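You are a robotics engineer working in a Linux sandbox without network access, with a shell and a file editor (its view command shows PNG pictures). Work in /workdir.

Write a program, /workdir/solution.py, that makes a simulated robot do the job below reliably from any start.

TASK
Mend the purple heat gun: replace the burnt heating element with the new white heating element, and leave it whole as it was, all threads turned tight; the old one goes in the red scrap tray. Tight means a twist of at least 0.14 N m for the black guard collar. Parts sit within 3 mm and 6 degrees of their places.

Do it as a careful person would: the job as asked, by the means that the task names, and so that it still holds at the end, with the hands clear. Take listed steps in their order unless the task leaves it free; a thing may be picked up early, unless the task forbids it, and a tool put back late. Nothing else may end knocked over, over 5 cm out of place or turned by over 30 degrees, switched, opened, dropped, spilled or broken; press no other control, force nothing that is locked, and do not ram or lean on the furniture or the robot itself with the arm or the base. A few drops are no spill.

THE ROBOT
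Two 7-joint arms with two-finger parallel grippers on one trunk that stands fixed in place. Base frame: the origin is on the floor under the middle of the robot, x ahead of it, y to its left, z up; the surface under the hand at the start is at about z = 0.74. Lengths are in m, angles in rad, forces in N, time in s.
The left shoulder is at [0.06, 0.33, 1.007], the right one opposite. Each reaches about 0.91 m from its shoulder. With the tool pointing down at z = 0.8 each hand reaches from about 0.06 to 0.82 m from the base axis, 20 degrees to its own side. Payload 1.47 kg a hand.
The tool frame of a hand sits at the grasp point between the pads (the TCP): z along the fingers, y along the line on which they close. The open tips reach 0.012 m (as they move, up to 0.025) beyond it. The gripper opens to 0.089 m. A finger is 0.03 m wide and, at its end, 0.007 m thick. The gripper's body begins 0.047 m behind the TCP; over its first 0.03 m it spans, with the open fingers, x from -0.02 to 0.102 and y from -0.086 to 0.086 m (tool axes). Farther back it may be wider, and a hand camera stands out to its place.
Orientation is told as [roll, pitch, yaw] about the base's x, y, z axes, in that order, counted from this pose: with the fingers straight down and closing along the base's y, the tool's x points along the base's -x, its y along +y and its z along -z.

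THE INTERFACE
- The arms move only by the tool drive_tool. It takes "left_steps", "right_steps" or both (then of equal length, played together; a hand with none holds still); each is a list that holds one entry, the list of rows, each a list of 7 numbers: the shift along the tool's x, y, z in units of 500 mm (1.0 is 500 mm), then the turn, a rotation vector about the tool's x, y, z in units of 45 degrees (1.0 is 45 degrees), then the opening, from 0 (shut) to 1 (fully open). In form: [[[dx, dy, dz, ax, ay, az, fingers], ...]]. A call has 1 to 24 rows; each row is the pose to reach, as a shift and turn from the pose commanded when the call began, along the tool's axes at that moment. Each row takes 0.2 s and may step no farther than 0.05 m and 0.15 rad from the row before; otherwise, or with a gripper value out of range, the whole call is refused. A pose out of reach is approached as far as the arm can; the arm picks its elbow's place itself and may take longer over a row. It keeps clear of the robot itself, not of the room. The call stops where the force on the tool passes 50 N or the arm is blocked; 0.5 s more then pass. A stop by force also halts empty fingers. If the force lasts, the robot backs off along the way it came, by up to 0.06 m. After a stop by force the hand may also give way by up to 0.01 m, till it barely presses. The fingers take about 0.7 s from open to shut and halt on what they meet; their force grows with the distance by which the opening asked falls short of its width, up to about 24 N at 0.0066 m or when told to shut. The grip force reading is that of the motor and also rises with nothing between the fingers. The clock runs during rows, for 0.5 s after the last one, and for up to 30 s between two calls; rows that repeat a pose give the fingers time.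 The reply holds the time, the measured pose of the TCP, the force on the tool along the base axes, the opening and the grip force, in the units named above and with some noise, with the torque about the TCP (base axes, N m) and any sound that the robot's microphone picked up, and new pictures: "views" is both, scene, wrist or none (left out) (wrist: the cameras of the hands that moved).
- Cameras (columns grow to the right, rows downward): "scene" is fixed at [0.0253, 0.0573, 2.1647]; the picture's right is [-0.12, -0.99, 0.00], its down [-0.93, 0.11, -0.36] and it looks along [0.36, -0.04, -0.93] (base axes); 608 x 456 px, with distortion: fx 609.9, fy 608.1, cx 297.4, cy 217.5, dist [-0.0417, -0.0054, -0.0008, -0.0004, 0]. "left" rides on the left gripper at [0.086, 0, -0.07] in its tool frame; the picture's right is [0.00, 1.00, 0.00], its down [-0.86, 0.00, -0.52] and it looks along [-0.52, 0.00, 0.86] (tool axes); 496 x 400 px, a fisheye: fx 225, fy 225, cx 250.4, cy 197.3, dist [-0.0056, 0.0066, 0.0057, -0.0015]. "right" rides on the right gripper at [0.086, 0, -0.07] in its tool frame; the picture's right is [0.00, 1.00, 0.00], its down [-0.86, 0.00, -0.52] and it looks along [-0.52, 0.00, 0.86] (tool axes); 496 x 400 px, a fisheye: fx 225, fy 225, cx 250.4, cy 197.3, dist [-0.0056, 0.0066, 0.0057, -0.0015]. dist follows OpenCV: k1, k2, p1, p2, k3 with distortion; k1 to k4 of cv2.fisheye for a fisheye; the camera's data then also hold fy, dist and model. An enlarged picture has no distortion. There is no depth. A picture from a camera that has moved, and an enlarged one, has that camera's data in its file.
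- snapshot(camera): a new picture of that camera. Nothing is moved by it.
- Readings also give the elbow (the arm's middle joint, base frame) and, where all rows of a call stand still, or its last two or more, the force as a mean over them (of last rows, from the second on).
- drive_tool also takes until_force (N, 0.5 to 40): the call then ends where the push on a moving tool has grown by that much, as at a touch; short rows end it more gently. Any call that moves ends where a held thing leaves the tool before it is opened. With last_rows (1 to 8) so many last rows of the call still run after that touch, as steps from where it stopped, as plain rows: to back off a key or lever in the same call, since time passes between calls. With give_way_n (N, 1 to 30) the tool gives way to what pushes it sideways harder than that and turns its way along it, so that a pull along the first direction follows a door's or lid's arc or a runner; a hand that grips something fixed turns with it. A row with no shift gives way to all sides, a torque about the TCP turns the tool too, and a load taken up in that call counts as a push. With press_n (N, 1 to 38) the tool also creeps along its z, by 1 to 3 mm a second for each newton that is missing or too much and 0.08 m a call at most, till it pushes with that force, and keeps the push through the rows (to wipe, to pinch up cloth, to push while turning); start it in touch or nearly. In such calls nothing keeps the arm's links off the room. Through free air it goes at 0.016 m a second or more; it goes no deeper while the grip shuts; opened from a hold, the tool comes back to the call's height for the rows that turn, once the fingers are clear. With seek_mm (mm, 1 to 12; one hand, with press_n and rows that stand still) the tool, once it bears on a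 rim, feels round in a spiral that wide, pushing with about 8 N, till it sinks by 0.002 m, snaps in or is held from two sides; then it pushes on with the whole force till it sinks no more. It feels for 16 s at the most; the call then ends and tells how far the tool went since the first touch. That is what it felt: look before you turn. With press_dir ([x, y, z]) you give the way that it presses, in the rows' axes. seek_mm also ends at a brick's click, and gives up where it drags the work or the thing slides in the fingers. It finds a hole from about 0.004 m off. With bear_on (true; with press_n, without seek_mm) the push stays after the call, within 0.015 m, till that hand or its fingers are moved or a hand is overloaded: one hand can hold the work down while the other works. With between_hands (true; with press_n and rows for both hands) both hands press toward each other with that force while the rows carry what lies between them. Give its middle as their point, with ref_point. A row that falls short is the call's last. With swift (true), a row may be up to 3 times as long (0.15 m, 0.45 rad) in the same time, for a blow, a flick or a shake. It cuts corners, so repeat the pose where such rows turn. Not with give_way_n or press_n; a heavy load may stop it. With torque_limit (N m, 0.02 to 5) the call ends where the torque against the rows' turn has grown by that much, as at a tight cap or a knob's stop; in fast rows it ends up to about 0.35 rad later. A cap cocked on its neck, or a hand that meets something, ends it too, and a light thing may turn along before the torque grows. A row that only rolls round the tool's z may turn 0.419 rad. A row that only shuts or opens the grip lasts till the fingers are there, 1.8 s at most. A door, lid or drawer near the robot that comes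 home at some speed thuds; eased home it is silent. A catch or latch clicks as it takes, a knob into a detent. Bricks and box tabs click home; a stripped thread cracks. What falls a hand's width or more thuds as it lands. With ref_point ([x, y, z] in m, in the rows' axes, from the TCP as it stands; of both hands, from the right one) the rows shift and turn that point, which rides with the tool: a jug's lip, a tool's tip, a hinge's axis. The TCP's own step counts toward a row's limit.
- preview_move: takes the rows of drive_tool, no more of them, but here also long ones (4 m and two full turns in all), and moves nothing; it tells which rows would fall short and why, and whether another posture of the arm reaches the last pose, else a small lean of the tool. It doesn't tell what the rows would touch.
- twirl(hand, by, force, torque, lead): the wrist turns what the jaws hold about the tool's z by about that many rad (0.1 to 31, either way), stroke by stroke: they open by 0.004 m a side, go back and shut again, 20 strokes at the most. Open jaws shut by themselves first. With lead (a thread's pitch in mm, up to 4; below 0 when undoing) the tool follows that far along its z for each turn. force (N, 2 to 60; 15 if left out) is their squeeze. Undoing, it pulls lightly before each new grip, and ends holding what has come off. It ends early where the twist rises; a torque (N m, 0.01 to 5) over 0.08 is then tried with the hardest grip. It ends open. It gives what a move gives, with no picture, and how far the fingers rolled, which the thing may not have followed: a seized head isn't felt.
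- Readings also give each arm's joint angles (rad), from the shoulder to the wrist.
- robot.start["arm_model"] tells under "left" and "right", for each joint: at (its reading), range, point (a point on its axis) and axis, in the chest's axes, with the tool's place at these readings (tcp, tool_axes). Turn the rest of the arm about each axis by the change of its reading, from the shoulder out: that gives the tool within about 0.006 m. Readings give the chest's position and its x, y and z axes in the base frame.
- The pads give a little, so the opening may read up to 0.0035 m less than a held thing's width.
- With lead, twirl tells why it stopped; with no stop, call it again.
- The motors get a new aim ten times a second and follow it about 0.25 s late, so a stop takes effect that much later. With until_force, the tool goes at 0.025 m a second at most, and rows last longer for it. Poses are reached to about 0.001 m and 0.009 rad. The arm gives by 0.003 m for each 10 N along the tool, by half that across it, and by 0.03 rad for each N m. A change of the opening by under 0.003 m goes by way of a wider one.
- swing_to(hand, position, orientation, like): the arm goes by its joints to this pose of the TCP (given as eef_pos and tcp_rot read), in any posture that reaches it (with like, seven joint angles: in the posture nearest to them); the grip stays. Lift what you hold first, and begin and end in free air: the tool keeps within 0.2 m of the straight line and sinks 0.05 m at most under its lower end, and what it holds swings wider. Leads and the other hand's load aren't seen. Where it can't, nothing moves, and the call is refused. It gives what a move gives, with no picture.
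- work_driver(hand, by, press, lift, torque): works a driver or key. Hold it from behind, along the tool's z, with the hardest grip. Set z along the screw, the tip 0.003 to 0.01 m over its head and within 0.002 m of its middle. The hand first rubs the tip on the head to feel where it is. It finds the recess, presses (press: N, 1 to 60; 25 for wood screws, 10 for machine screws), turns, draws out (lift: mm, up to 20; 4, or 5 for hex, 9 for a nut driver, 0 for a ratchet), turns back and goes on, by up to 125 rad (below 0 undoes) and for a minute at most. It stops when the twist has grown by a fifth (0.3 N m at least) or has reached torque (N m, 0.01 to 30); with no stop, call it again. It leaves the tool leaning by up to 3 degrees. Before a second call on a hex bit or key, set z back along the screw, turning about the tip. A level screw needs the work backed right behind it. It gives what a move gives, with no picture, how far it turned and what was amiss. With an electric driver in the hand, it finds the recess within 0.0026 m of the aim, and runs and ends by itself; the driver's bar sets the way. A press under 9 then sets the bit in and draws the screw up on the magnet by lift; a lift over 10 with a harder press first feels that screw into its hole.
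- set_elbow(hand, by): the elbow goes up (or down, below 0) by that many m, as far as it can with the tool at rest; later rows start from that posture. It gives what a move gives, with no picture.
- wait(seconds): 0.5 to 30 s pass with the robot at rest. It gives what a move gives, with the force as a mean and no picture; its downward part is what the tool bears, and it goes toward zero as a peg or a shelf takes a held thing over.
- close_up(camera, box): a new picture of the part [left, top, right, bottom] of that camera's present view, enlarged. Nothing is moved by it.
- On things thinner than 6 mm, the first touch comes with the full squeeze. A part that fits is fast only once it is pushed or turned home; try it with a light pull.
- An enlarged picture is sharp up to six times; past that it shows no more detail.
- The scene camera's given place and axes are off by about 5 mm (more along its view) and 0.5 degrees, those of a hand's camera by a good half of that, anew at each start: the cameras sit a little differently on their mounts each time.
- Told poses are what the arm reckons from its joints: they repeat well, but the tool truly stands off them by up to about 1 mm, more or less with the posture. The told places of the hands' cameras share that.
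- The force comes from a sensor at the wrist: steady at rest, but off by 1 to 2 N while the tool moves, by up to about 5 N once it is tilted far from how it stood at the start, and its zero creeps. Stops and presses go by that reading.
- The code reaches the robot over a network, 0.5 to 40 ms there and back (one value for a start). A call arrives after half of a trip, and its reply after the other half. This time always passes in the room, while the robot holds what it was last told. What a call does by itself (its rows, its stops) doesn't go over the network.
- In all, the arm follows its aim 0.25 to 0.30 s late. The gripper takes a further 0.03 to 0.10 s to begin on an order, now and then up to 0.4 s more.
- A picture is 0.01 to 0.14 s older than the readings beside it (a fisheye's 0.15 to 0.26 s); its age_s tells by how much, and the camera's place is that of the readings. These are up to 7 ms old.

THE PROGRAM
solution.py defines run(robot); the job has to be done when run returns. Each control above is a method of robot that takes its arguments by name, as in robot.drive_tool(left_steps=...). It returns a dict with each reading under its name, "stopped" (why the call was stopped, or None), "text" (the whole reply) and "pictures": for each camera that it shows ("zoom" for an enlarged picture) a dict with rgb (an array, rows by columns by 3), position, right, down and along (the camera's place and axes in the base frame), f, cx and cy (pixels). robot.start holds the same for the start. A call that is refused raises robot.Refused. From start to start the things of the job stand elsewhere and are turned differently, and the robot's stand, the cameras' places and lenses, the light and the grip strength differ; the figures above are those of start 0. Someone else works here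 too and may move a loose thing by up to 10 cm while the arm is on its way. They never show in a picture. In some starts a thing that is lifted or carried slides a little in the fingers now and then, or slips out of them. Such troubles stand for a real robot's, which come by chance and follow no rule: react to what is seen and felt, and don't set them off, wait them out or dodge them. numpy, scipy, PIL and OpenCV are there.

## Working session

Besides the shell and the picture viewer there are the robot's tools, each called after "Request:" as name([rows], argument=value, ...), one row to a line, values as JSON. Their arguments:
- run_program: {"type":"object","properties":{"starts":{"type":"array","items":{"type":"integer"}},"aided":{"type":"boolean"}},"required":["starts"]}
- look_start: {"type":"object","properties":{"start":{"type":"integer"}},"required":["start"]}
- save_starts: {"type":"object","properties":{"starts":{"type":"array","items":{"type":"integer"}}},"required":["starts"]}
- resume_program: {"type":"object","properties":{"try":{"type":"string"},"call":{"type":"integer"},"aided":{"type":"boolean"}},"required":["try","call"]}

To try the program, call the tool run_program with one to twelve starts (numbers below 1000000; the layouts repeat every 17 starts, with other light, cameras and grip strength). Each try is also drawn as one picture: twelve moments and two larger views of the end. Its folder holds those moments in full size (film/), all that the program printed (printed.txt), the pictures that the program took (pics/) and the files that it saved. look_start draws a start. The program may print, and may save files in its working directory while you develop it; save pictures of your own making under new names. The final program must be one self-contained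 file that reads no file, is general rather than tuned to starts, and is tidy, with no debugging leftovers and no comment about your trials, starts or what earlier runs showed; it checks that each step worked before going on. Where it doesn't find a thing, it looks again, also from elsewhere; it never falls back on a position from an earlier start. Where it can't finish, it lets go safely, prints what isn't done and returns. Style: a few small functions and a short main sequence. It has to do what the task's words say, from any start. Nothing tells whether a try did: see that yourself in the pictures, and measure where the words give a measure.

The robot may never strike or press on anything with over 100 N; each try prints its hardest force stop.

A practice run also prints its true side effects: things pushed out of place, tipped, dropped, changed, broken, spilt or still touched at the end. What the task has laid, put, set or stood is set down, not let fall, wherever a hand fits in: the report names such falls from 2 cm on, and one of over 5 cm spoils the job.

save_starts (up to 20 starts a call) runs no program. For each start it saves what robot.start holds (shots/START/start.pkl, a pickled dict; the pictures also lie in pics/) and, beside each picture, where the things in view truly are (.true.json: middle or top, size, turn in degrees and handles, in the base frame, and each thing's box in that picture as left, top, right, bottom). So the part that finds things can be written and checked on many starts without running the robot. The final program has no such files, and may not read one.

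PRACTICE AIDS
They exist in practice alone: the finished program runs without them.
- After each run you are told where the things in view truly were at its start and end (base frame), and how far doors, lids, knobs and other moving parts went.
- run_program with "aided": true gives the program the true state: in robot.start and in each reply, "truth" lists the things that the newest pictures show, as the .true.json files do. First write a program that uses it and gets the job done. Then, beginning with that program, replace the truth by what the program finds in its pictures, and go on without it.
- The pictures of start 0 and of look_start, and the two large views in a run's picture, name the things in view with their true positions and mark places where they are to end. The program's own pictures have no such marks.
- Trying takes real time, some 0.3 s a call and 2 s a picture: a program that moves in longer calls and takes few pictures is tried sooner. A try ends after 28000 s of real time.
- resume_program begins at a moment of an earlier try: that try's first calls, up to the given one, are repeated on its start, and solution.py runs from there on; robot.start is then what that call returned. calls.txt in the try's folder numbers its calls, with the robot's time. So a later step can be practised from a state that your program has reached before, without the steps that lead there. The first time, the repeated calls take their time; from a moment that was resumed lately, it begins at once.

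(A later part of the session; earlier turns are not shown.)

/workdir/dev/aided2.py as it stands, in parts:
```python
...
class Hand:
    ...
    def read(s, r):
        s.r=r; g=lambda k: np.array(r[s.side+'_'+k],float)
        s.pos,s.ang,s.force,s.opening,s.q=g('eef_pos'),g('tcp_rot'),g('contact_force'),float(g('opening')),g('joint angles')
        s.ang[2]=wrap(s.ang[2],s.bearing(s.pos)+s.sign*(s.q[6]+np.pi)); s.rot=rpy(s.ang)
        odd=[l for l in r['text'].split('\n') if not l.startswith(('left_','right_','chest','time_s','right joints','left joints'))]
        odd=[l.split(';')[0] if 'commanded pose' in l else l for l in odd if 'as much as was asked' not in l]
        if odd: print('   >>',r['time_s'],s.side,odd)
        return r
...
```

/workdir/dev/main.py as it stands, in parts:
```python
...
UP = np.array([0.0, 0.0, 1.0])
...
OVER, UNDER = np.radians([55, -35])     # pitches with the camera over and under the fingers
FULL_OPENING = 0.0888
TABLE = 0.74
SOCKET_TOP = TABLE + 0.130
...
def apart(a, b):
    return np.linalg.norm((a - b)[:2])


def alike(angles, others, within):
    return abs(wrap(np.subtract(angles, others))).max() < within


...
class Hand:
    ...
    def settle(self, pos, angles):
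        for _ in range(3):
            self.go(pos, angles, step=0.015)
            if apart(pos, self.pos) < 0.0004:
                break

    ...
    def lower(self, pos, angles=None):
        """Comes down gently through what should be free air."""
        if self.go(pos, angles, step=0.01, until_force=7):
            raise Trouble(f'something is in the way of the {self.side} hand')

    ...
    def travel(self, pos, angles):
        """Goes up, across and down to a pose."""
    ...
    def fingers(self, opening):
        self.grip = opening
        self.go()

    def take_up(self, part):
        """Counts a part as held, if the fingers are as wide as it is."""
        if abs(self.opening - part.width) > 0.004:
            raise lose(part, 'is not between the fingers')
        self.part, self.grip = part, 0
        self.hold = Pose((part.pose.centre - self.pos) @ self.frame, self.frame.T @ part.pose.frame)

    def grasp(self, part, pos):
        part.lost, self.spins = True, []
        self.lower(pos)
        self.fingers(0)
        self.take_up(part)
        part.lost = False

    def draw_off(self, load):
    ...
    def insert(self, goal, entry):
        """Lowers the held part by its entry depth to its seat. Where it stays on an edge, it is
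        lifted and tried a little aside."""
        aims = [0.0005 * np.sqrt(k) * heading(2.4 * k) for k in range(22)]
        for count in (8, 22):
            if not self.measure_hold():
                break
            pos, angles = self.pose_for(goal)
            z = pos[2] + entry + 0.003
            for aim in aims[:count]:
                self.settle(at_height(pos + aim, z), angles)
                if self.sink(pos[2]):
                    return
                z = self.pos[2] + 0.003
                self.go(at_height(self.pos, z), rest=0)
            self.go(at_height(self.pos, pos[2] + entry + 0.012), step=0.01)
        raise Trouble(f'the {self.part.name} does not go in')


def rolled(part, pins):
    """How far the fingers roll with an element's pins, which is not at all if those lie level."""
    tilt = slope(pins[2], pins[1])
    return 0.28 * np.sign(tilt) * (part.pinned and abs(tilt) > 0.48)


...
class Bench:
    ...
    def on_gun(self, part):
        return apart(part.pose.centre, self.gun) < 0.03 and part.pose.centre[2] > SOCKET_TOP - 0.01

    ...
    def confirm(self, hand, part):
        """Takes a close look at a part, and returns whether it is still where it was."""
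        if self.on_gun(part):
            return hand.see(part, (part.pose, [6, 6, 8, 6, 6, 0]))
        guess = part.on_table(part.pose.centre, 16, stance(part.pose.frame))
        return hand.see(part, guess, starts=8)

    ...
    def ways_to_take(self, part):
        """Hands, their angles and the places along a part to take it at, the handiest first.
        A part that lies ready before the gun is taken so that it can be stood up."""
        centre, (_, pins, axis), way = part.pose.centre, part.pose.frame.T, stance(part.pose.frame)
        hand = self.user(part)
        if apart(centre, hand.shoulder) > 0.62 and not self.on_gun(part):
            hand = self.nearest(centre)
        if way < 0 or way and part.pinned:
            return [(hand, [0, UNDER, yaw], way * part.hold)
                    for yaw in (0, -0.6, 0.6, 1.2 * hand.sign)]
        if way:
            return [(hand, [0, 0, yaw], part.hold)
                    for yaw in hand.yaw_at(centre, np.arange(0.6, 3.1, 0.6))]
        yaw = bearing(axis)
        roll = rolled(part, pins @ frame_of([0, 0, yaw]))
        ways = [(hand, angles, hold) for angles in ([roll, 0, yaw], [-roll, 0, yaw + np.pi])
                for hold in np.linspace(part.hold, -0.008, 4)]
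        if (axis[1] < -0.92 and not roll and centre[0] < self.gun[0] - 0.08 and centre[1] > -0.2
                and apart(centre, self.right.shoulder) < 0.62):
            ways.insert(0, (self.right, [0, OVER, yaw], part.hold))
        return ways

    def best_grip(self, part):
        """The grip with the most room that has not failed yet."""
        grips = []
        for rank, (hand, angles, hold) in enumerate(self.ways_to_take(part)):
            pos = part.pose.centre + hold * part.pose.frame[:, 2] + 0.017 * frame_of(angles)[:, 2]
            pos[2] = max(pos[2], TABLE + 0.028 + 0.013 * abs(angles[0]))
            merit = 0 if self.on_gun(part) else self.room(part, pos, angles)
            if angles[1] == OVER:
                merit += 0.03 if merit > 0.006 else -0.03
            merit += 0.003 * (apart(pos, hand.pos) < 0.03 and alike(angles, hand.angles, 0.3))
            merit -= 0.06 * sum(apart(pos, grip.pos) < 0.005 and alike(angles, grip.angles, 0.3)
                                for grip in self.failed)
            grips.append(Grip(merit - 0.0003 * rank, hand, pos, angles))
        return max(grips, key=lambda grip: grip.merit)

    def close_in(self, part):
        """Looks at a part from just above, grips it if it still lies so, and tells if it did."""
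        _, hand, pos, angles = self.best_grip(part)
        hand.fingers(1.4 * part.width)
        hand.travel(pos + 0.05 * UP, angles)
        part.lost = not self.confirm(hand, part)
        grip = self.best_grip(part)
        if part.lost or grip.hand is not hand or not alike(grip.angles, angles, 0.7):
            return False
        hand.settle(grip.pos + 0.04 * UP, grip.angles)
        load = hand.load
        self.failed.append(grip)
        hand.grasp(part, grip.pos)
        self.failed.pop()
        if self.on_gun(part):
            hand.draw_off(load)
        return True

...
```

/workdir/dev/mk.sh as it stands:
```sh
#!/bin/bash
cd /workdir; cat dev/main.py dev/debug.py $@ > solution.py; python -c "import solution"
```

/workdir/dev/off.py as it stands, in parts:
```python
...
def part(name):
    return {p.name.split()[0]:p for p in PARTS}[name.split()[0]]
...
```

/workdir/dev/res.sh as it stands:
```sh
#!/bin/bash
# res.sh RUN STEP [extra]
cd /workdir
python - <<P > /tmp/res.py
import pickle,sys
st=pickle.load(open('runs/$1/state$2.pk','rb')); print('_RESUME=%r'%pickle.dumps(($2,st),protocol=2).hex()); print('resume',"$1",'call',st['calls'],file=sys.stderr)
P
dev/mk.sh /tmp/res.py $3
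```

View /workdir/runs/037_start120/film.png

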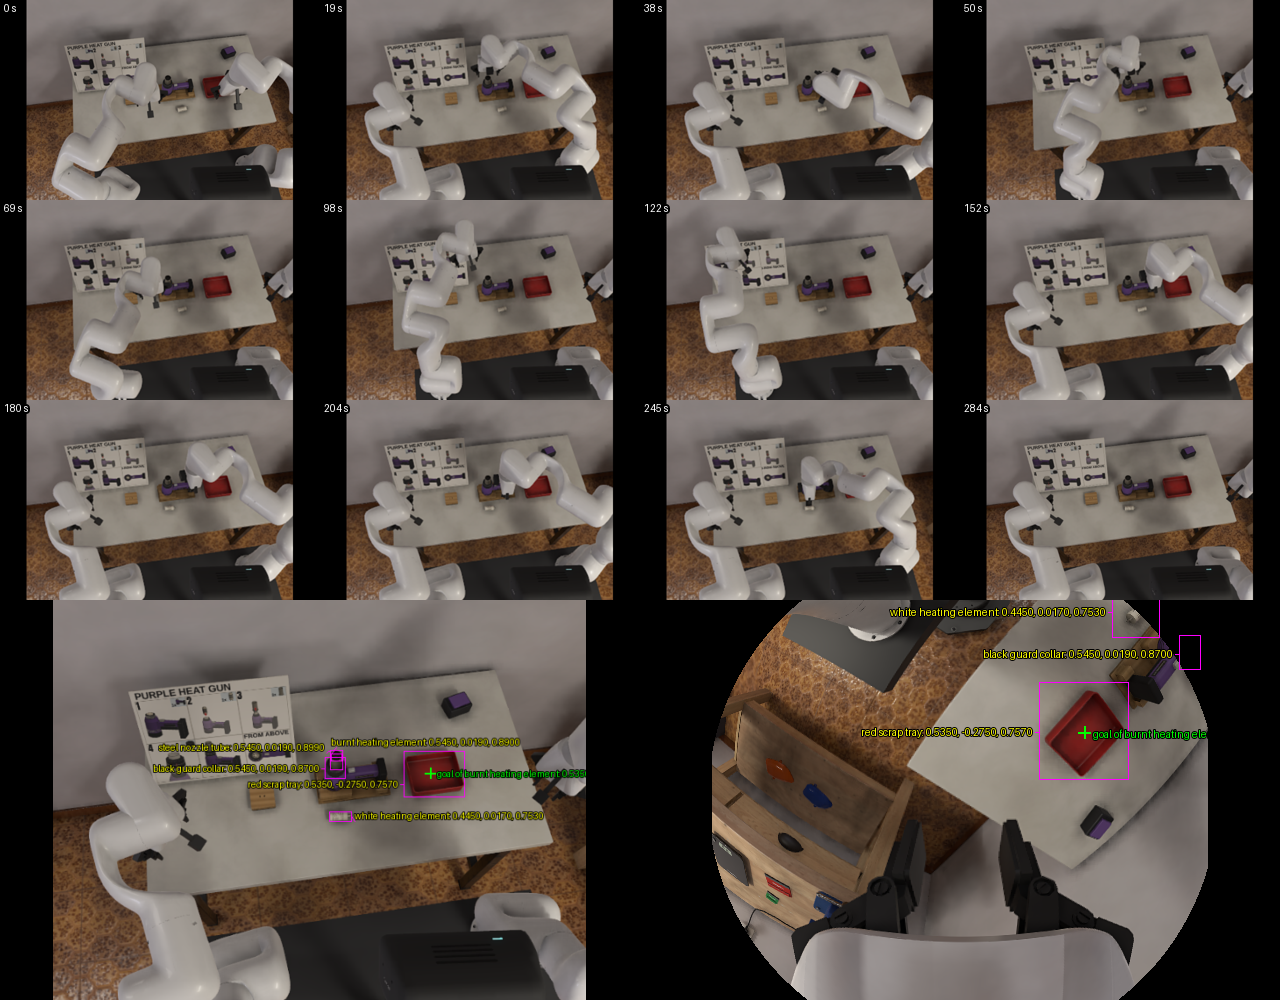

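```bash
cd /workdir; sed -n '/== step 5/,$p' runs/037_start114/log.txt | grep -v "patch\|travel [lr]" | cut -c1-170 | head -120
```

```text
== step 5 plug in the white element call 174 t 411.6
030 t424 r white  1.53 [0.3704, -0.1209, 0.7538] d[-3.4 -0.8 -1.2] [90.6 -0.1 20.7]  | 4s confirm<close_in<pick<fetch<plug_in
   grasp r white element [0.3707, -0.1468, 0.768] [ 0.    0.96 -1.56] open 0.026 load -0.2 room 0.0200 clutter 669
031 t434 r white  0.97 [0.3701, -0.1207, 0.7831] d[-1.1  0.2 13.1] [   0.2    0.9 -159.4]  | 3s measure_hold<plug_in
032 t434 r white  1.11 [0.3702, -0.1208, 0.7834] d[ 0.1 -0.   0.3] [ 0.1  0.4 -2.5]  | 1s measure_hold<plug_in
033 t448 r socket 1.81 [0.5429, -0.0315, 0.8702] d[-2.  -0.9  0.2] [-0.   0.   0.5]  | 0s plug_in
034 t448 r white  1.09 [0.5718, -0.0415, 0.943] d[-0.6  0.2 13.1] [   0.1    0.4 -162. ]  | 2s measure_hold<plug_in
035 t448 r white  1.24 [0.5717, -0.0413, 0.943] d[-0.1  0.2  0.1] [ 0.   0.1 -2.2]  | 1s measure_hold<plug_in
   aim [0.5294, -0.0266, 0.9162] [-0.006 -0.627 -0.283]
036 t455 r white  1.08 [0.5427, -0.0317, 0.9194] d[ 0.  -0.4 13.9] [  -0.1   -0.1 -163.2]  | 2s measure_hold<insert<plug_in
037 t455 r white  1.26 [0.5427, -0.0316, 0.9196] d[-0.   0.1  0.2] [0.1 0.3 1.2]  | 1s measure_hold<insert<plug_in
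   aim [0.5296, -0.0262, 0.9162] [-0.003 -0.621 -0.304]
   >> 462.4 right ['heard: snap'] drive<touch<sink<insert<plug_in
   touch True r [0.5302, -0.0265, 0.9161] open 0.026 sink<insert<plug_in
   touch True r [0.5306, -0.0264, 0.9159] open 0.026 plug_in
== step 6 put the tube back call 203 t 470.9
038 t475 r white  0.85 [0.5436, -0.0315, 0.8895] d[-1.3 -0.9  0. ] [-0.  0.  0.]  | 1s sight<put_on<refit_tube
039 t489 r tube 1.71 [0.4442, 0.0606, 0.773] d[-0.2  0.6 -2. ] [-0.  0.  0.]  | 1s confirm<close_in<pick<fetch<put_on<refit_tube
   grasp r tube [0.4442, 0.0606, 0.79] [0.   0.   0.19] open 0.0316 load -2.4 room 0.0200 clutter 669
040 t505 r tube 1.55 [0.5448, -0.0311, 0.9942] d[ 0.4 -1.  13.8] [-0.2  0.2 -0. ]  | 2s measure_hold<insert<put_on<refit_tube
041 t505 r tube 1.69 [0.5446, -0.0312, 0.9943] d[-0.2 -0.1  0.1] [ 0.1 -0.  -0. ]  | 1s measure_hold<insert<put_on<refit_tube
   aim [0.5433, -0.0307, 0.9165] [ 0.001 -0.003 -0.047]
   touch True r [0.5442, -0.0311, 0.9239] open 0.0316 sink<insert<put_on<refit_tube
   touch True r [0.5444, -0.031, 0.92] open 0.0316 sink<insert<put_on<refit_tube
   touch True r [0.5439, -0.0303, 0.9201] open 0.0316 sink<insert<put_on<refit_tube
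   touch True r [0.5434, -0.0311, 0.9237] open 0.0316 sink<insert<put_on<refit_tube
   touch True r [0.543, -0.0304, 0.9201] open 0.0316 sink<insert<put_on<refit_tube
   touch True r [0.5443, -0.0304, 0.9238] open 0.0316 sink<insert<put_on<refit_tube
   touch True r [0.5445, -0.0301, 0.92] open 0.0316 sink<insert<put_on<refit_tube
   touch True r [0.5424, -0.0306, 0.9202] open 0.0316 sink<insert<put_on<refit_tube
   touch True r [0.5441, -0.0322, 0.9239] open 0.0316 sink<insert<put_on<refit_tube
   >> 597.6 right ['heard: pop'] drive<rub<sink<insert<put_on<refit_tube
   touch True r [0.5434, -0.0301, 0.9234] open 0.0316 sink<insert<put_on<refit_tube
   touch True r [0.5441, -0.0299, 0.9199] open 0.0316 sink<insert<put_on<refit_tube
   touch True r [0.5429, -0.0318, 0.9199] open 0.0316 sink<insert<put_on<refit_tube
042 t631 r tube 1.44 [0.5437, -0.033, 0.968] d[ 0.1  0.2 10.3] [ -0.1  -0.1 -10.7]  | 2s measure_hold<insert<put_on<refit_tube
043 t631 r tube 1.55 [0.5436, -0.0329, 0.9679] d[-0.1  0.1 -0.1] [ 0.  0. -0.]  | 1s measure_hold<insert<put_on<refit_tube
   aim [0.5434, -0.0311, 0.9203] [ 0.003 -0.002 -0.047]
   touch True r [0.5437, -0.0311, 0.9201] open 0.0316 sink<insert<put_on<refit_tube
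044 t647 r tube 1.54 [0.5441, -0.0318, 0.898] d[ 0.  -0.2 -1. ] [-0.  0.  0.]  | 1s sight<refit_tube
TROUBLE ('the element has come loose',) refit_tube call 317
Trouble: the element has come loose
== step 6 put the tube back call 320 t 651.4
045 t655 r tube 1.61 [0.5435, -0.0317, 0.8992] d[-0.5  0.   1.2] [-0.   0.7  0. ]  | 1s confirm<close_in<pick<take_off<refit_tube
   grasp r tube [0.5435, -0.0317, 0.9162] [ 0.    0.   -0.04] open 0.0316 load 0.1 room -0.0213 clutter 669
046 t677 r tube 1.49 [0.4447, 0.0587, 0.8372] d[ 0.5 -1.1 14.1] [ 0.5 -0.2 -0. ]  | 2s measure_hold<set_down<put_aside<take_off<refit_tube
047 t677 r tube 1.54 [0.4446, 0.0587, 0.8374] d[-0.1 -0.   0.2] [-0.1 -0.   0. ]  | 1s measure_hold<set_down<put_aside<take_off<refit_tube
   touch True r [0.4436, 0.061, 0.7898] open 0.0316 set_down<put_aside<take_off<refit_tube
048 t728 r white  1.22 [0.5419, -0.0318, 0.8896] d[-1.6 -0.3  0.1] [ 0.2 -0.1  0. ]  | 1s confirm<close_in<pick<fetch<plug_in<refit_tube
   >> 733.0 right ['heard: snap'] drive<fingers<grasp<close_in<pick<fetch<plug_in<refi
   grasp r white element [0.5322, -0.0318, 0.9155] [ 0.   -0.61  0.  ] open 0.026 load -0.2 room -0.0221 clutter 669
   >> 735.0 right ['heard: pop'] drive<draw_off<close_in<pick<fetch<plug_in<refit_tub
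049 t751 r white  1.10 [0.5428, -0.0324, 0.9356] d[ 1.4  0.1 13.9] [   0.3    0.3 -179.5]  | 2s measure_hold<plug_in<refit_tube
050 t751 r white  1.35 [0.5427, -0.0324, 0.9353] d[-0.2 -0.  -0.3] [-0.  -0.1 -1.3]  | 1s measure_hold<plug_in<refit_tube
051 t760 r socket 1.78 [0.5414, -0.0318, 0.8703] d[-2.7 -0.   0.3] [-0.   0.   0.1]  | 0s plug_in<refit_tube
052 t760 r white  1.16 [0.5699, -0.0319, 0.9428] d[ 0.3  0.  14.2] [ -0.    0.2 179. ]  | 2s measure_hold<plug_in<refit_tube
053 t760 r white  1.39 [0.5698, -0.0319, 0.9431] d[-0.1 -0.1  0.3] [-0.1  0.2 -0.1]  | 1s measure_hold<plug_in<refit_tube
   aim [0.5299, -0.0311, 0.9162] [-0.002 -0.619  0.02 ]
054 t766 r white  1.14 [0.5405, -0.0321, 0.9198] d[-0.3  0.  13.6] [ -0.1   0.3 179. ]  | 2s measure_hold<insert<plug_in<refit_tube
055 t766 r white  1.40 [0.5406, -0.0321, 0.9199] d[0.  0.  0.1] [-0.   0.3 -0.2]  | 1s measure_hold<insert<plug_in<refit_tube
   aim [0.5301, -0.0311, 0.9165] [-0.001 -0.62   0.02 ]
   touch True r [0.5299, -0.0311, 0.9264] open 0.026 sink<insert<plug_in<refit_tube
   >> 776.5 right ['heard: snap'] drive<touch<sink<insert<plug_in<refit_tube
   touch True r [0.5315, -0.0311, 0.916] open 0.026 sink<insert<plug_in<refit_tube
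   touch True r [0.5318, -0.0312, 0.9158] open 0.026 plug_in<refit_tube
056 t788 r white  0.84 [0.5431, -0.0312, 0.8895] d[-1.   0.5  0. ] [-0.  0.  0.]  | 1s sight<put_on<refit_tube
057 t801 r tube 1.71 [0.4445, 0.0602, 0.7729] d[ 0.1  0.3 -2.1] [-0.  0.  0.]  | 1s confirm<close_in<pick<fetch<put_on<refit_tube
   grasp r tube [0.4445, 0.0602, 0.7899] [ 0.   -0.    0.19] open 0.0325 load 0.2 room 0.0200 clutter 669
058 t813 r tube 1.52 [0.5433, -0.031, 0.9934] d[ 0.4  0.  13.8] [-0.   0.2  0. ]  | 2s measure_hold<insert<put_on<refit_tube
059 t813 r tube 1.69 [0.5433, -0.0307, 0.9943] d[-0.   0.3  0.9] [-0. -0.  0.]  | 1s measure_hold<insert<put_on<refit_tube
   aim [0.5434, -0.031, 0.9158] [ 0.001 -0.007 -0.037]
   touch True r [0.5429, -0.0302, 0.9207] open 0.0325 sink<insert<put_on<refit_tube
   touch True r [0.5446, -0.0296, 0.9167] open 0.0325 sink<insert<put_on<refit_tube
060 t840 r tube 1.54 [0.544, -0.0306, 0.8985] d[ 0.4  0.7 -0.5] [-0.  0.  0.]  | 1s sight<refit_tube
== step 7 screw the collar on tight call 422 t 843.7
061 t846 r tube 1.51 [0.5439, -0.0305, 0.899] d[-0.1  0.   0. ] [-0.  0.  0.]  | 0s sight<put_on<refit_collar
062 t860 r collar 1.30 [0.3744, 0.1798, 0.7554] d[ 0.2 -0.2 -1.6] [-0.  0.  0.]  | 1s confirm<close_in<pick<fetch<put_on<refit_collar
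   grasp r collar [0.3744, 0.1798, 0.7754] [0.   0.   0.41] open 0.0521 load 0.1 room 0.0200 clutter 669
063 t873 r collar 1.00 [0.5448, -0.0304, 0.9921] d[-0.1 -0.9 13.8] [-0.5  0.7  0. ]  | 2s measure_hold<insert<put_on<refit_collar
064 t873 r collar 0.94 [0.5445, -0.0301, 0.9922] d[-0.2  0.3  0.1] [-0. -0. -0.]  | 1s measure_hold<insert<put_on<refit_collar
   aim [0.5443, -0.0301, 0.8961] [ 0.013 -0.012 -0.042]
   touch True r [0.5448, -0.0297, 0.9546] open 0.0521 sink<insert<put_on<refit_collar
   touch True r [0.5443, -0.0295, 0.9545] open 0.0521 sink<insert<put_on<refit_collar
   touch True r [0.5444, -0.0306, 0.9543] open 0.0521 sink<insert<put_on<refit_collar
   touch True r [0.5454, -0.0291, 0.9547] open 0.0521 sink<insert<put_on<refit_collar
   touch True r [0.5437, -0.031, 0.8968] open 0.0521 sink<insert<put_on<refit_collar
   >> 995.2 right ['fingers rolled: 12.671', 'strokes: 6', 'stopped: the twist at the wrist rose to the torque asked for'] twirl<refit_collar
065 t1009 r tube 1.50 [0.5455, -0.0317, 0.8979] d[ 1.6 -1.1 -1.1] [-0.  0.  0.]  | 1s sight<refit_collar
066 t1009 r collar 0.77 [0.5446, -0.0318, 0.8702] d[-0.9 -0.2  0.2] [-0.  0.  0.]  | 1s refit_collar
```

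```bash
cd /workdir; sed -n '/== step 5/,/== step 6/p' runs/037_start118/log.txt | grep -v "patch" | cut -c1-190 | head -70; echo; sed -n '/== step 3/,/== step 4/p' runs/037_start119/log.txt | grep -v "patch" | cut -c1-220 | head -40
```

```text
== step 5 plug in the white element call 174 t 398.2
   travel r [ 0.476 -0.146  0.818] [ 0.    0.96 -1.57] 11s [ 0.   0.3  0.   2.3  1.3  1.  -2.5] close_in<pick<fetch<plug_in
027 t410 r white  1.34 [0.4734, -0.1203, 0.7536] d[-2.2 -0.6 -1.4] [90.2 -0.4 12.3]  | 4s confirm<close_in<pick<fetch<plug_in
   grasp r white element [0.4735, -0.1462, 0.768] [ 0.01  0.96 -1.56] open 0.0256 load -0.5 room 0.0200 clutter 453
028 t422 r white  0.73 [0.4737, -0.1193, 0.7829] d[ 0.3  0.9 13.3] [   0.1    1.5 -168. ]  | 3s measure_hold<plug_in
029 t422 r white  0.84 [0.474, -0.1196, 0.7833] d[ 0.4 -0.3  0.4] [ 0.8  0.7 -1.3]  | 1s measure_hold<plug_in
   travel r [ 0.66  -0.032  0.97 ] [ 0.   -0.61 -0.19] 14s [ 0.5  0.4  0.1  1.7 -0.7  0.7 -2. ] plug_in
030 t437 r socket 1.70 [0.6445, -0.0294, 0.8705] d[-1.3 -0.4  0.5] [-0.   0.   0.2]  | 0s plug_in
031 t437 r white  0.51 [0.7074, -0.0411, 0.9517] d[31.7 -7.2 22.6] [ -3.  -59.3   0. ]  | 3s measure_hold<plug_in
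   aim [0.6289, -0.0279, 0.9166] [ 0.008 -0.634 -0.189]
032 t442 r white  0.55 [0.6757, -0.0343, 0.9285] d[32.2 -4.7 23.3] [  3.  -59.3   0. ]  | 3s measure_hold<insert<plug_in
TROUBLE ('the white element does not go in',) insert<plug_in call 194
Trouble: the white element does not go in
   travel r [ 0.475 -0.147  0.834] [ 0.    0.94 -1.57] 19s [ 0.   0.2  0.   2.3  1.2  1.  -2.5] set_down<put_aside<free_hands<recover
033 t461 r white  0.45 [0.4748, -0.1286, 0.7871] d[ -0.9  -9.1 -17.5] [ -2.  -58.9   0. ]  | 3s measure_hold<set_down<put_aside<free_hands<recover
   touch True r [0.4752, -0.1461, 0.8163] open 0.0252 set_down<put_aside<free_hands<recover
   travel r [ 0.476 -0.12   1.025] [ 0.    0.   -0.13] 4s [ 0.3 -0.   0.2  1.9  0.   1.3 -2.5] search<recover
034 t481 r white  0.38 [0.4936, -0.1643, 0.751] d[ 17.2 -44.8  -4. ] [98.8 -0.4  0. ]  | 4s spy<search<recover
035 t481 r white  1.17 [0.4908, -0.1502, 0.7537] d[-2.9 14.2 -1.3] [99.4 -0.7 -0. ]  | 3s spy<search<recover
== step 5 plug in the white element call 209 t 480.6
   travel r [ 0.495 -0.176  0.818] [ 0.    0.96 -1.41] 12s [-0.   0.4 -0.   2.1  1.1  1.2 -2.5] close_in<pick<fetch<plug_in
036 t502 r white  1.38 [0.4928, -0.1504, 0.7541] d[ 2.  -0.3 -0.9] [100.1  -0.3 -53. ]  | 3s confirm<close_in<pick<fetch<plug_in
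   travel r [ 0.496 -0.142  0.822] [0.28 0.   1.75] 19s [0.4 0.4 0.  1.9 0.1 1.1 1.7] close_in<pick<fetch<plug_in
037 t526 r white  1.23 [0.4931, -0.1507, 0.7539] d[ 0.4 -0.2 -1.1] [ 99.8  -0.4 -50.9]  | 4s confirm<close_in<pick<fetch<plug_in
   grasp r white element [0.4964, -0.142, 0.7716] [ 0.28 -0.   -4.54] open 0.0256 load -0.7 room 0.0094 clutter 0
   travel r [ 0.47  -0.112  0.835] [-0.28  0.01  1.57] 14s [ 0.4  0.1  0.1  2.4 -0.4  0.4  2.4] set_down<put_aside<fetch<plug_in
038 t549 r white  0.87 [0.4773, -0.1181, 0.8163] d[ 0.6  1.5 12.1] [ -0.1   0.1 -37. ]  | 3s measure_hold<set_down<put_aside<fetch<plug_in
039 t549 r white  0.96 [0.4768, -0.1198, 0.8183] d[-0.4 -1.7  2. ] [-0.7  0.7 34.3]  | 1s measure_hold<set_down<put_aside<fetch<plug_in
   touch True r [0.4705, -0.1121, 0.7718] open 0.0252 set_down<put_aside<fetch<plug_in
   travel r [ 0.476 -0.146  0.818] [ 0.    0.96 -1.58] 20s [ 0.4  0.3 -0.4  2.3  1.4  1.1 -2.6] close_in<pick<fetch<plug_in
040 t585 r white  1.35 [0.4753, -0.1194, 0.7538] d[-1.   0.5 -1.2] [ 89.9  -0.5 -12.1]  | 3s confirm<close_in<pick<fetch<plug_in
   grasp r white element [0.4752, -0.1454, 0.768] [ 0.    0.96 -1.58] open 0.0256 load -0.0 room 0.0200 clutter 0
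041 t597 r white  0.75 [0.4764, -0.1188, 0.7827] d[ 1.8  0.5 12.5] [  0.3   1.9 168. ]  | 3s measure_hold<plug_in
042 t597 r white  0.90 [0.4768, -0.1194, 0.7835] d[ 0.3 -0.6  0.8] [ 0.2  1.3 -2.2]  | 1s measure_hold<plug_in
   travel r [ 0.66  -0.025  0.97 ] [ 0.   -0.61  0.25] 15s [ 0.5  0.3  0.   1.8 -0.4  0.4 -2.6] plug_in
043 t612 r socket 1.67 [0.6443, -0.0304, 0.8709] d[-1.4 -1.4  0.9] [-0.   0.   0.4]  | 0s plug_in
044 t612 r white  0.84 [0.676, -0.0218, 0.9455] d[ 1.4 -0.7 15. ] [  0.6  -0.6 165.8]  | 2s measure_hold<plug_in
045 t612 r white  1.04 [0.6759, -0.0219, 0.9454] d[-0.1 -0.1 -0.1] [-0.3  0.   0.9]  | 1s measure_hold<plug_in
   aim [0.6292, -0.0345, 0.9152] [-0.007 -0.618  0.253]
046 t618 r white  0.83 [0.6434, -0.0303, 0.9195] d[-0.1 -0.  13.8] [ -0.4   0.7 166. ]  | 2s measure_hold<insert<plug_in
047 t618 r white  1.04 [0.6435, -0.0302, 0.9199] d[0.1 0.1 0.4] [-0.4  0.5  0.6]  | 1s measure_hold<insert<plug_in
   aim [0.6293, -0.0345, 0.915] [-0.004 -0.619  0.244]
   >> 626.5 right ['heard: snap'] drive<touch<sink<insert<plug_in
   touch True r [0.6302, -0.0343, 0.9145] open 0.0256 sink<insert<plug_in
   touch True r [0.6304, -0.0342, 0.9144] open 0.0256 plug_in
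== step 6 put the tube back call 276 t 635.3

== step 3 take off the tube call 97 t 245.3
   travel r [ 0.596 -0.081  0.966] [ 0.    0.   -0.17] 5s [ 0.1  0.4  0.5  1.5 -0.2  1.2 -2.4] close_in<pick<take_off
019 t251 r tube 1.66 [0.5952, -0.0809, 0.8992] d[-0.8  0.3  0.6] [ 0.1  0.4 -0. ]  | 1s confirm<close_in<pick<take_off
   grasp r tube [0.5952, -0.0809, 0.9162] [-0.01 -0.   -0.16] open 0.0319 load -0.3 room -0.0214 clutter 1002
   >> 266.5 right ['heard: thud'] drive<travel<set_down<put_aside<take_off
TROUBLE ('the tube slipped out of the fingers',) lose<drive<travel<set_down<put_aside<take_off call 110
   travel r [0.495 0.    0.855] [ 0.   -0.01 -0.2 ] 6s [ 0.2  0.3  0.5  1.6 -0.1  1.3 -2.2] set_down<put_aside<take_off
Trouble: the tube slipped out of the fingers
   >> 267.4 right ['stopped in row 2 (right hand): the held thing left the tool'] drive<travel<over_gun<fell_back<search<recover
TROUBLE ('the right hand was stopped: stopped in row 2 (right hand): the held thing left the tool; the commanded pose is now the measured one',) drive<travel<over_gun<fell_back<search<recover call 111
   travel r [ 0.596 -0.081  1.012] [ 0.    0.   -0.17] 1s [ 0.2  0.3  0.5  1.6 -0.1  1.3 -2.2] over_gun<fell_back<search<recover
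Trouble: the right hand was stopped: stopped in row 2 (right hand): the held thing left the tool; the commanded pose is now the measured one
   travel r [ 0.596 -0.081  1.012] [ 0.    0.   -0.17] 2s [ 0.1  0.4  0.5  1.4 -0.2  1.4 -2.4] over_gun<fell_back<search<recover
020 t270 r tube 0.41 [0.5851, -0.0775, 0.8974] d[-10.9   3.7 -33.6] [8.7 2.  0. ]  | 1s fell_back<search<recover
   travel r [ 0.497 -0.     1.025] [0.   0.   0.05] 3s [ 0.2  0.3  0.6  1.6 -0.2  1.3 -2.4] search<recover
021 t273 r tube 0.87 [0.4039, -0.1206, 0.7545] d[ -92.8 -120.1  -20.5] [  -7.6   86.  -172.4]  | 5s spy<search<recover
022 t273 r tube 0.59 [0.6037, 0.1275, 0.7544] d[ 21.7  17.  -20.6] [86.8 -1.3 89.9]  | 4s spy<search<recover
023 t273 r tube 0.55 [0.5932, -0.061, 0.7622] d[-12.5 -25.  -12.8] [-92.2   1.  -90. ]  | 4s spy<search<recover
024 t273 r tube 1.69 [0.4583, -0.1558, 0.7583] d[ -4.5 -23.4 -16.7] [-94.8   7.9 -89.3]  | 4s spy<search<recover
== step 3 take off the tube call 120 t 272.6
== step 4 put the burnt element in the tray call 120 t 272.6
```

```bash
cd /workdir; python - <<'E'
s=open('dev/main.py').read()
def rep(a,b):
    global s
    assert s.count(a)==1,(a,s.count(a)); s=s.replace(a,b)
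rep('''        ways = [(hand, angles, hold) for angles in ([roll, 0, yaw], [-roll, 0, yaw + np.pi])
                for hold in np.linspace(part.hold, -0.008, 4)]
''','''        ways = [(hand, angles, hold)
                for lean in sorted((0, ROLL, -ROLL), key=lambda lean: abs(lean - roll))
                for angles in ([lean, 0, yaw], [-lean, 0, yaw + np.pi])
                for hold in np.linspace(part.hold, -0.008, 4)]
''')
rep('''return 0.28 * np.sign(tilt)''','''return ROLL * np.sign(tilt)''')
rep('''FULL_OPENING = 0.0888
''','''ROLL = 0.28                             # how far a hand may lean sideways over a lying part
FULL_OPENING = 0.0888
''')
rep('''sum(apart(pos, grip.pos) < 0.005 and alike(angles, grip.angles, 0.3)''','''sum(apart(pos, grip.pos) < 0.015 and alike(angles, grip.angles, 0.2)''')
rep('''        _, hand, pos, angles = self.best_grip(part)
        hand.fingers(1.4 * part.width)
        hand.travel(pos + 0.05 * UP, angles)
        part.lost = not self.confirm(hand, part)
        grip = self.best_grip(part)
        if part.lost or grip.hand is not hand or not alike(grip.angles, angles, 0.7):
            return False
        hand.settle(grip.pos + 0.04 * UP, grip.angles)
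        load = hand.load
        self.failed.append(grip)
        hand.grasp(part, grip.pos)
        self.failed.pop()
        if self.on_gun(part):
''','''        _, hand, pos, angles = grip = self.best_grip(part)
        hand.fingers(1.4 * part.width)
        try:
            hand.travel(pos + 0.05 * UP, angles)
            part.lost = not self.confirm(hand, part)
            grip = self.best_grip(part)
            if part.lost or grip.hand is not hand or not alike(grip.angles, angles, 0.7):
                return False
            hand.settle(grip.pos + 0.04 * UP, grip.angles)
            load = hand.load
            hand.grasp(part, grip.pos)
        except Trouble:
            self.failed.append(grip)
            part.lost = True
            raise
        if self.on_gun(part):
''')
rep('''        part.lost, self.spins = True, []
        self.lower(pos)
        self.fingers(0)
        self.take_up(part)
        part.lost = False
''','''        self.lower(pos)
        self.fingers(0)
        self.take_up(part)
        self.spins = []
''')
rep('''        lifted and tried a little aside."""''','''        lifted and tried a little aside, and looked at again, as it may have slid."""''')
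rep('for count in (8, 22):','for count in (1, 7, 22):')
open('dev/main.py','w').write(s)
E
dev/mk.sh; awk 'length>100' dev/main.py; python dev/g1.py 2>&1 | grep -v "take tube\|set \|0.96" | cut -c1-100; python dev/off.py 4 420 runs/037_start118/029_white.pkl runs/037_start118/031_white.pkl runs/037_start118/032_white.pkl runs/037_start118/033_white.pkl
```

```text
0 [ 0.595 -0.08   0.899] [0.503, -0.054, 0.753] -177.0
      take white element right [ 0.498 -0.042  0.772] [-0.28  0.    1.62] room 0.0200 hold 0.012
      2.8s
1 [0.545 0.02  0.899] [0.429, -0.053, 0.753] -174.0
      take white element right [ 0.428 -0.041  0.77 ] [0.   0.   1.68] room 0.0200 hold 0.012
      2.8s
2 [0.545 0.07  0.899] [0.359, 0.208, 0.753] 89.0
      take white element right [0.371 0.208 0.77 ] [ 0.    0.   -0.02] room 0.0200 hold 0.012
      2.8s
3 [0.645 0.07  0.899] [0.53, 0.375, 0.753] 3.0
      take white element left [0.531 0.363 0.77 ] [ 0.    0.   -1.52] room 0.0200 hold 0.012
      2.8s
4 [ 0.495 -0.08   0.899] [0.387, -0.164, 0.753] -82.0
      take white element right [ 0.375 -0.166  0.77 ] [0.   0.   0.14] room 0.0200 hold 0.012
      2.8s
5 [ 0.545 -0.03   0.899] [0.438, -0.104, 0.753] 20.0
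      take white element right [ 0.438 -0.117  0.772] [ 0.28  0.   -1.22] room 0.0200 hold 0.012
      2.8s
6 [ 0.545 -0.03   0.899] [0.552, 0.113, 0.753] 106.0
      take white element left [0.557 0.114 0.77 ] [0.   0.   0.28] room 0.0020 hold 0.005
      2.8s
7 [ 0.595 -0.03   0.899] [0.671, 0.193, 0.753] 47.0
      take white element left [0.68  0.185 0.77 ] [ 0.    0.   -0.75] room 0.0200 hold 0.012
      2.8s
8 [0.595 0.02  0.899] [0.449, 0.008, 0.753] 141.0
      take white element right [0.457 0.017 0.77 ] [0.   0.   0.89] room 0.0200 hold 0.012
      2.9s
9 [0.495 0.07  0.899] [0.517, 0.187, 0.753] -107.0
      take white element left [0.506 0.191 0.77 ] [0.   0.   2.84] room 0.0200 hold 0.012
      2.8s
10 [0.595 0.07  0.899] [0.392, 0.207, 0.753] -27.0
      take white element left [0.387 0.196 0.77 ] [ 0.    0.   -2.04] room 0.0200 hold 0.012
      2.8s
11 [ 0.595 -0.08   0.899] [0.727, -0.121, 0.753] -52.0
      take white element right [ 0.718 -0.128  0.77 ] [ 0.    0.   -2.48] room 0.0200 hold 0.012
      2.8s
12 [ 0.545 -0.03   0.899] [0.537, 0.281, 0.753] -28.0
      take white element left [0.531 0.27  0.77 ] [ 0.    0.   -2.06] room 0.0200 hold 0.012
      2.8s
13 [ 0.545 -0.03   0.899] [0.605, 0.202, 0.753] -14.0
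      take white element left [0.611 0.209 0.772] [-0.28  0.   -1.82] room 0.0093 hold -0.008
      2.8s
14 [0.595 0.12  0.899] [0.423, 0.183, 0.753] -102.0
      take white element left [0.411 0.185 0.77 ] [0.   0.   2.93] room 0.0200 hold 0.012
      2.8s
15 [0.545 0.02  0.899] [0.423, 0.24, 0.753] -55.0
      take white element left [0.413 0.233 0.77 ] [ 0.    0.   -2.53] room 0.0200 hold 0.012
      2.8s
16 [ 0.645 -0.03   0.899] [0.592, 0.27, 0.753] -44.0
      take white element left [0.584 0.261 0.77 ] [ 0.    0.   -2.34] room 0.0197 hold 0.012
      2.8s
case 84
      take white element right [ 0.475 -0.102  0.77 ] [ 0.    0.   -1.57] room 0.0200 hold 0.012
```

View /workdir/dev/m0.png

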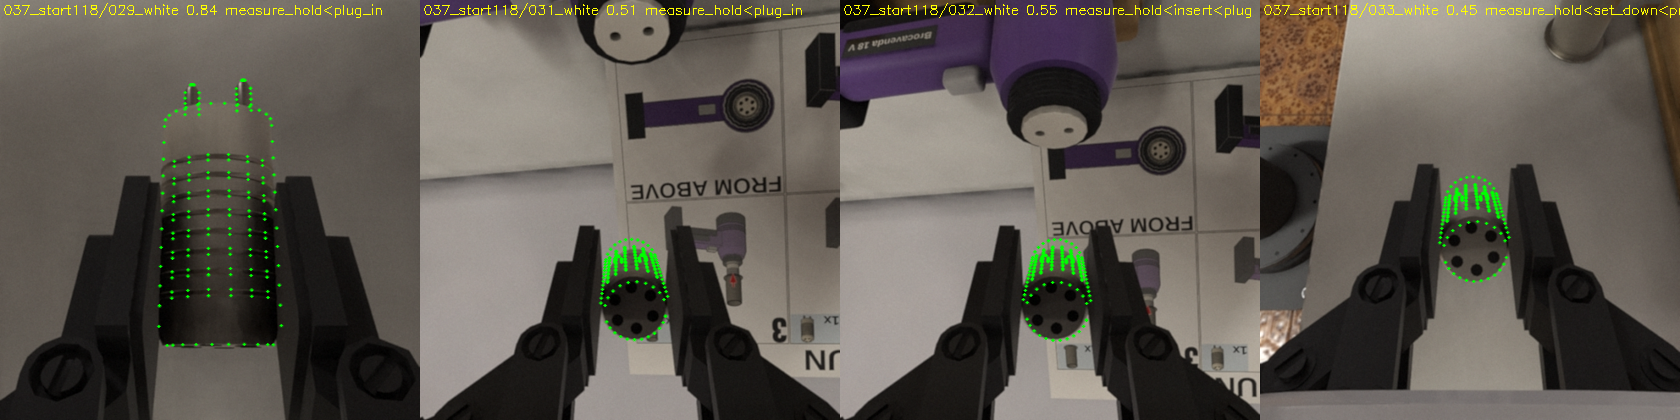

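```bash
cd /workdir; cp dev/main.py dev/main_v14.py; dev/res.sh 037_start120 1
```

```text
resume 037_start120 call 46
```

Request:
resume_program(try="037_start120", call=90, aided=false)

```text
start 120: the program ran to its end; ended at 1170 s after 436 calls; force stops 0; side effects: none; picture: runs/038_start120/film.png
truly, at the start (base frame, m): steel nozzle tube middle [0.545, 0.02, 0.899], turned -90.0 degrees; white heating element middle [0.429, -0.053, 0.753], turned -174.0 degrees; black guard collar middle [0.545, 0.02, 0.87], turned -90.0 degrees; burnt heating element middle [0.545, 0.02, 0.89], turned -90.0 degrees; red scrap tray top [0.535, -0.275, 0.744], turned -90.0 degrees; purple heat gun middle [0.545, -0.037, 0.81], turned -90.0 degrees; spares block middle [0.535, 0.23, 0.749], turned -90.0 degrees; red scrap tray middle [0.535, -0.275, 0.757], turned -90.0 degrees
truly, at the end (base frame, m): steel nozzle tube middle [0.544, 0.02, 0.899], turned -76.0 degrees; white heating element middle [0.544, 0.019, 0.89], turned -89.0 degrees; black guard collar middle [0.544, 0.019, 0.87], turned 77.0 degrees; burnt heating element middle [0.536, -0.27, 0.757], turned -180.0 degrees; red scrap tray top [0.535, -0.275, 0.744], turned -90.0 degrees; red scrap tray middle [0.535, -0.275, 0.757], turned -90.0 degrees
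TROUBLE ('the element has come loose',) refit_tube call 327
Trouble: the element has come loose
```

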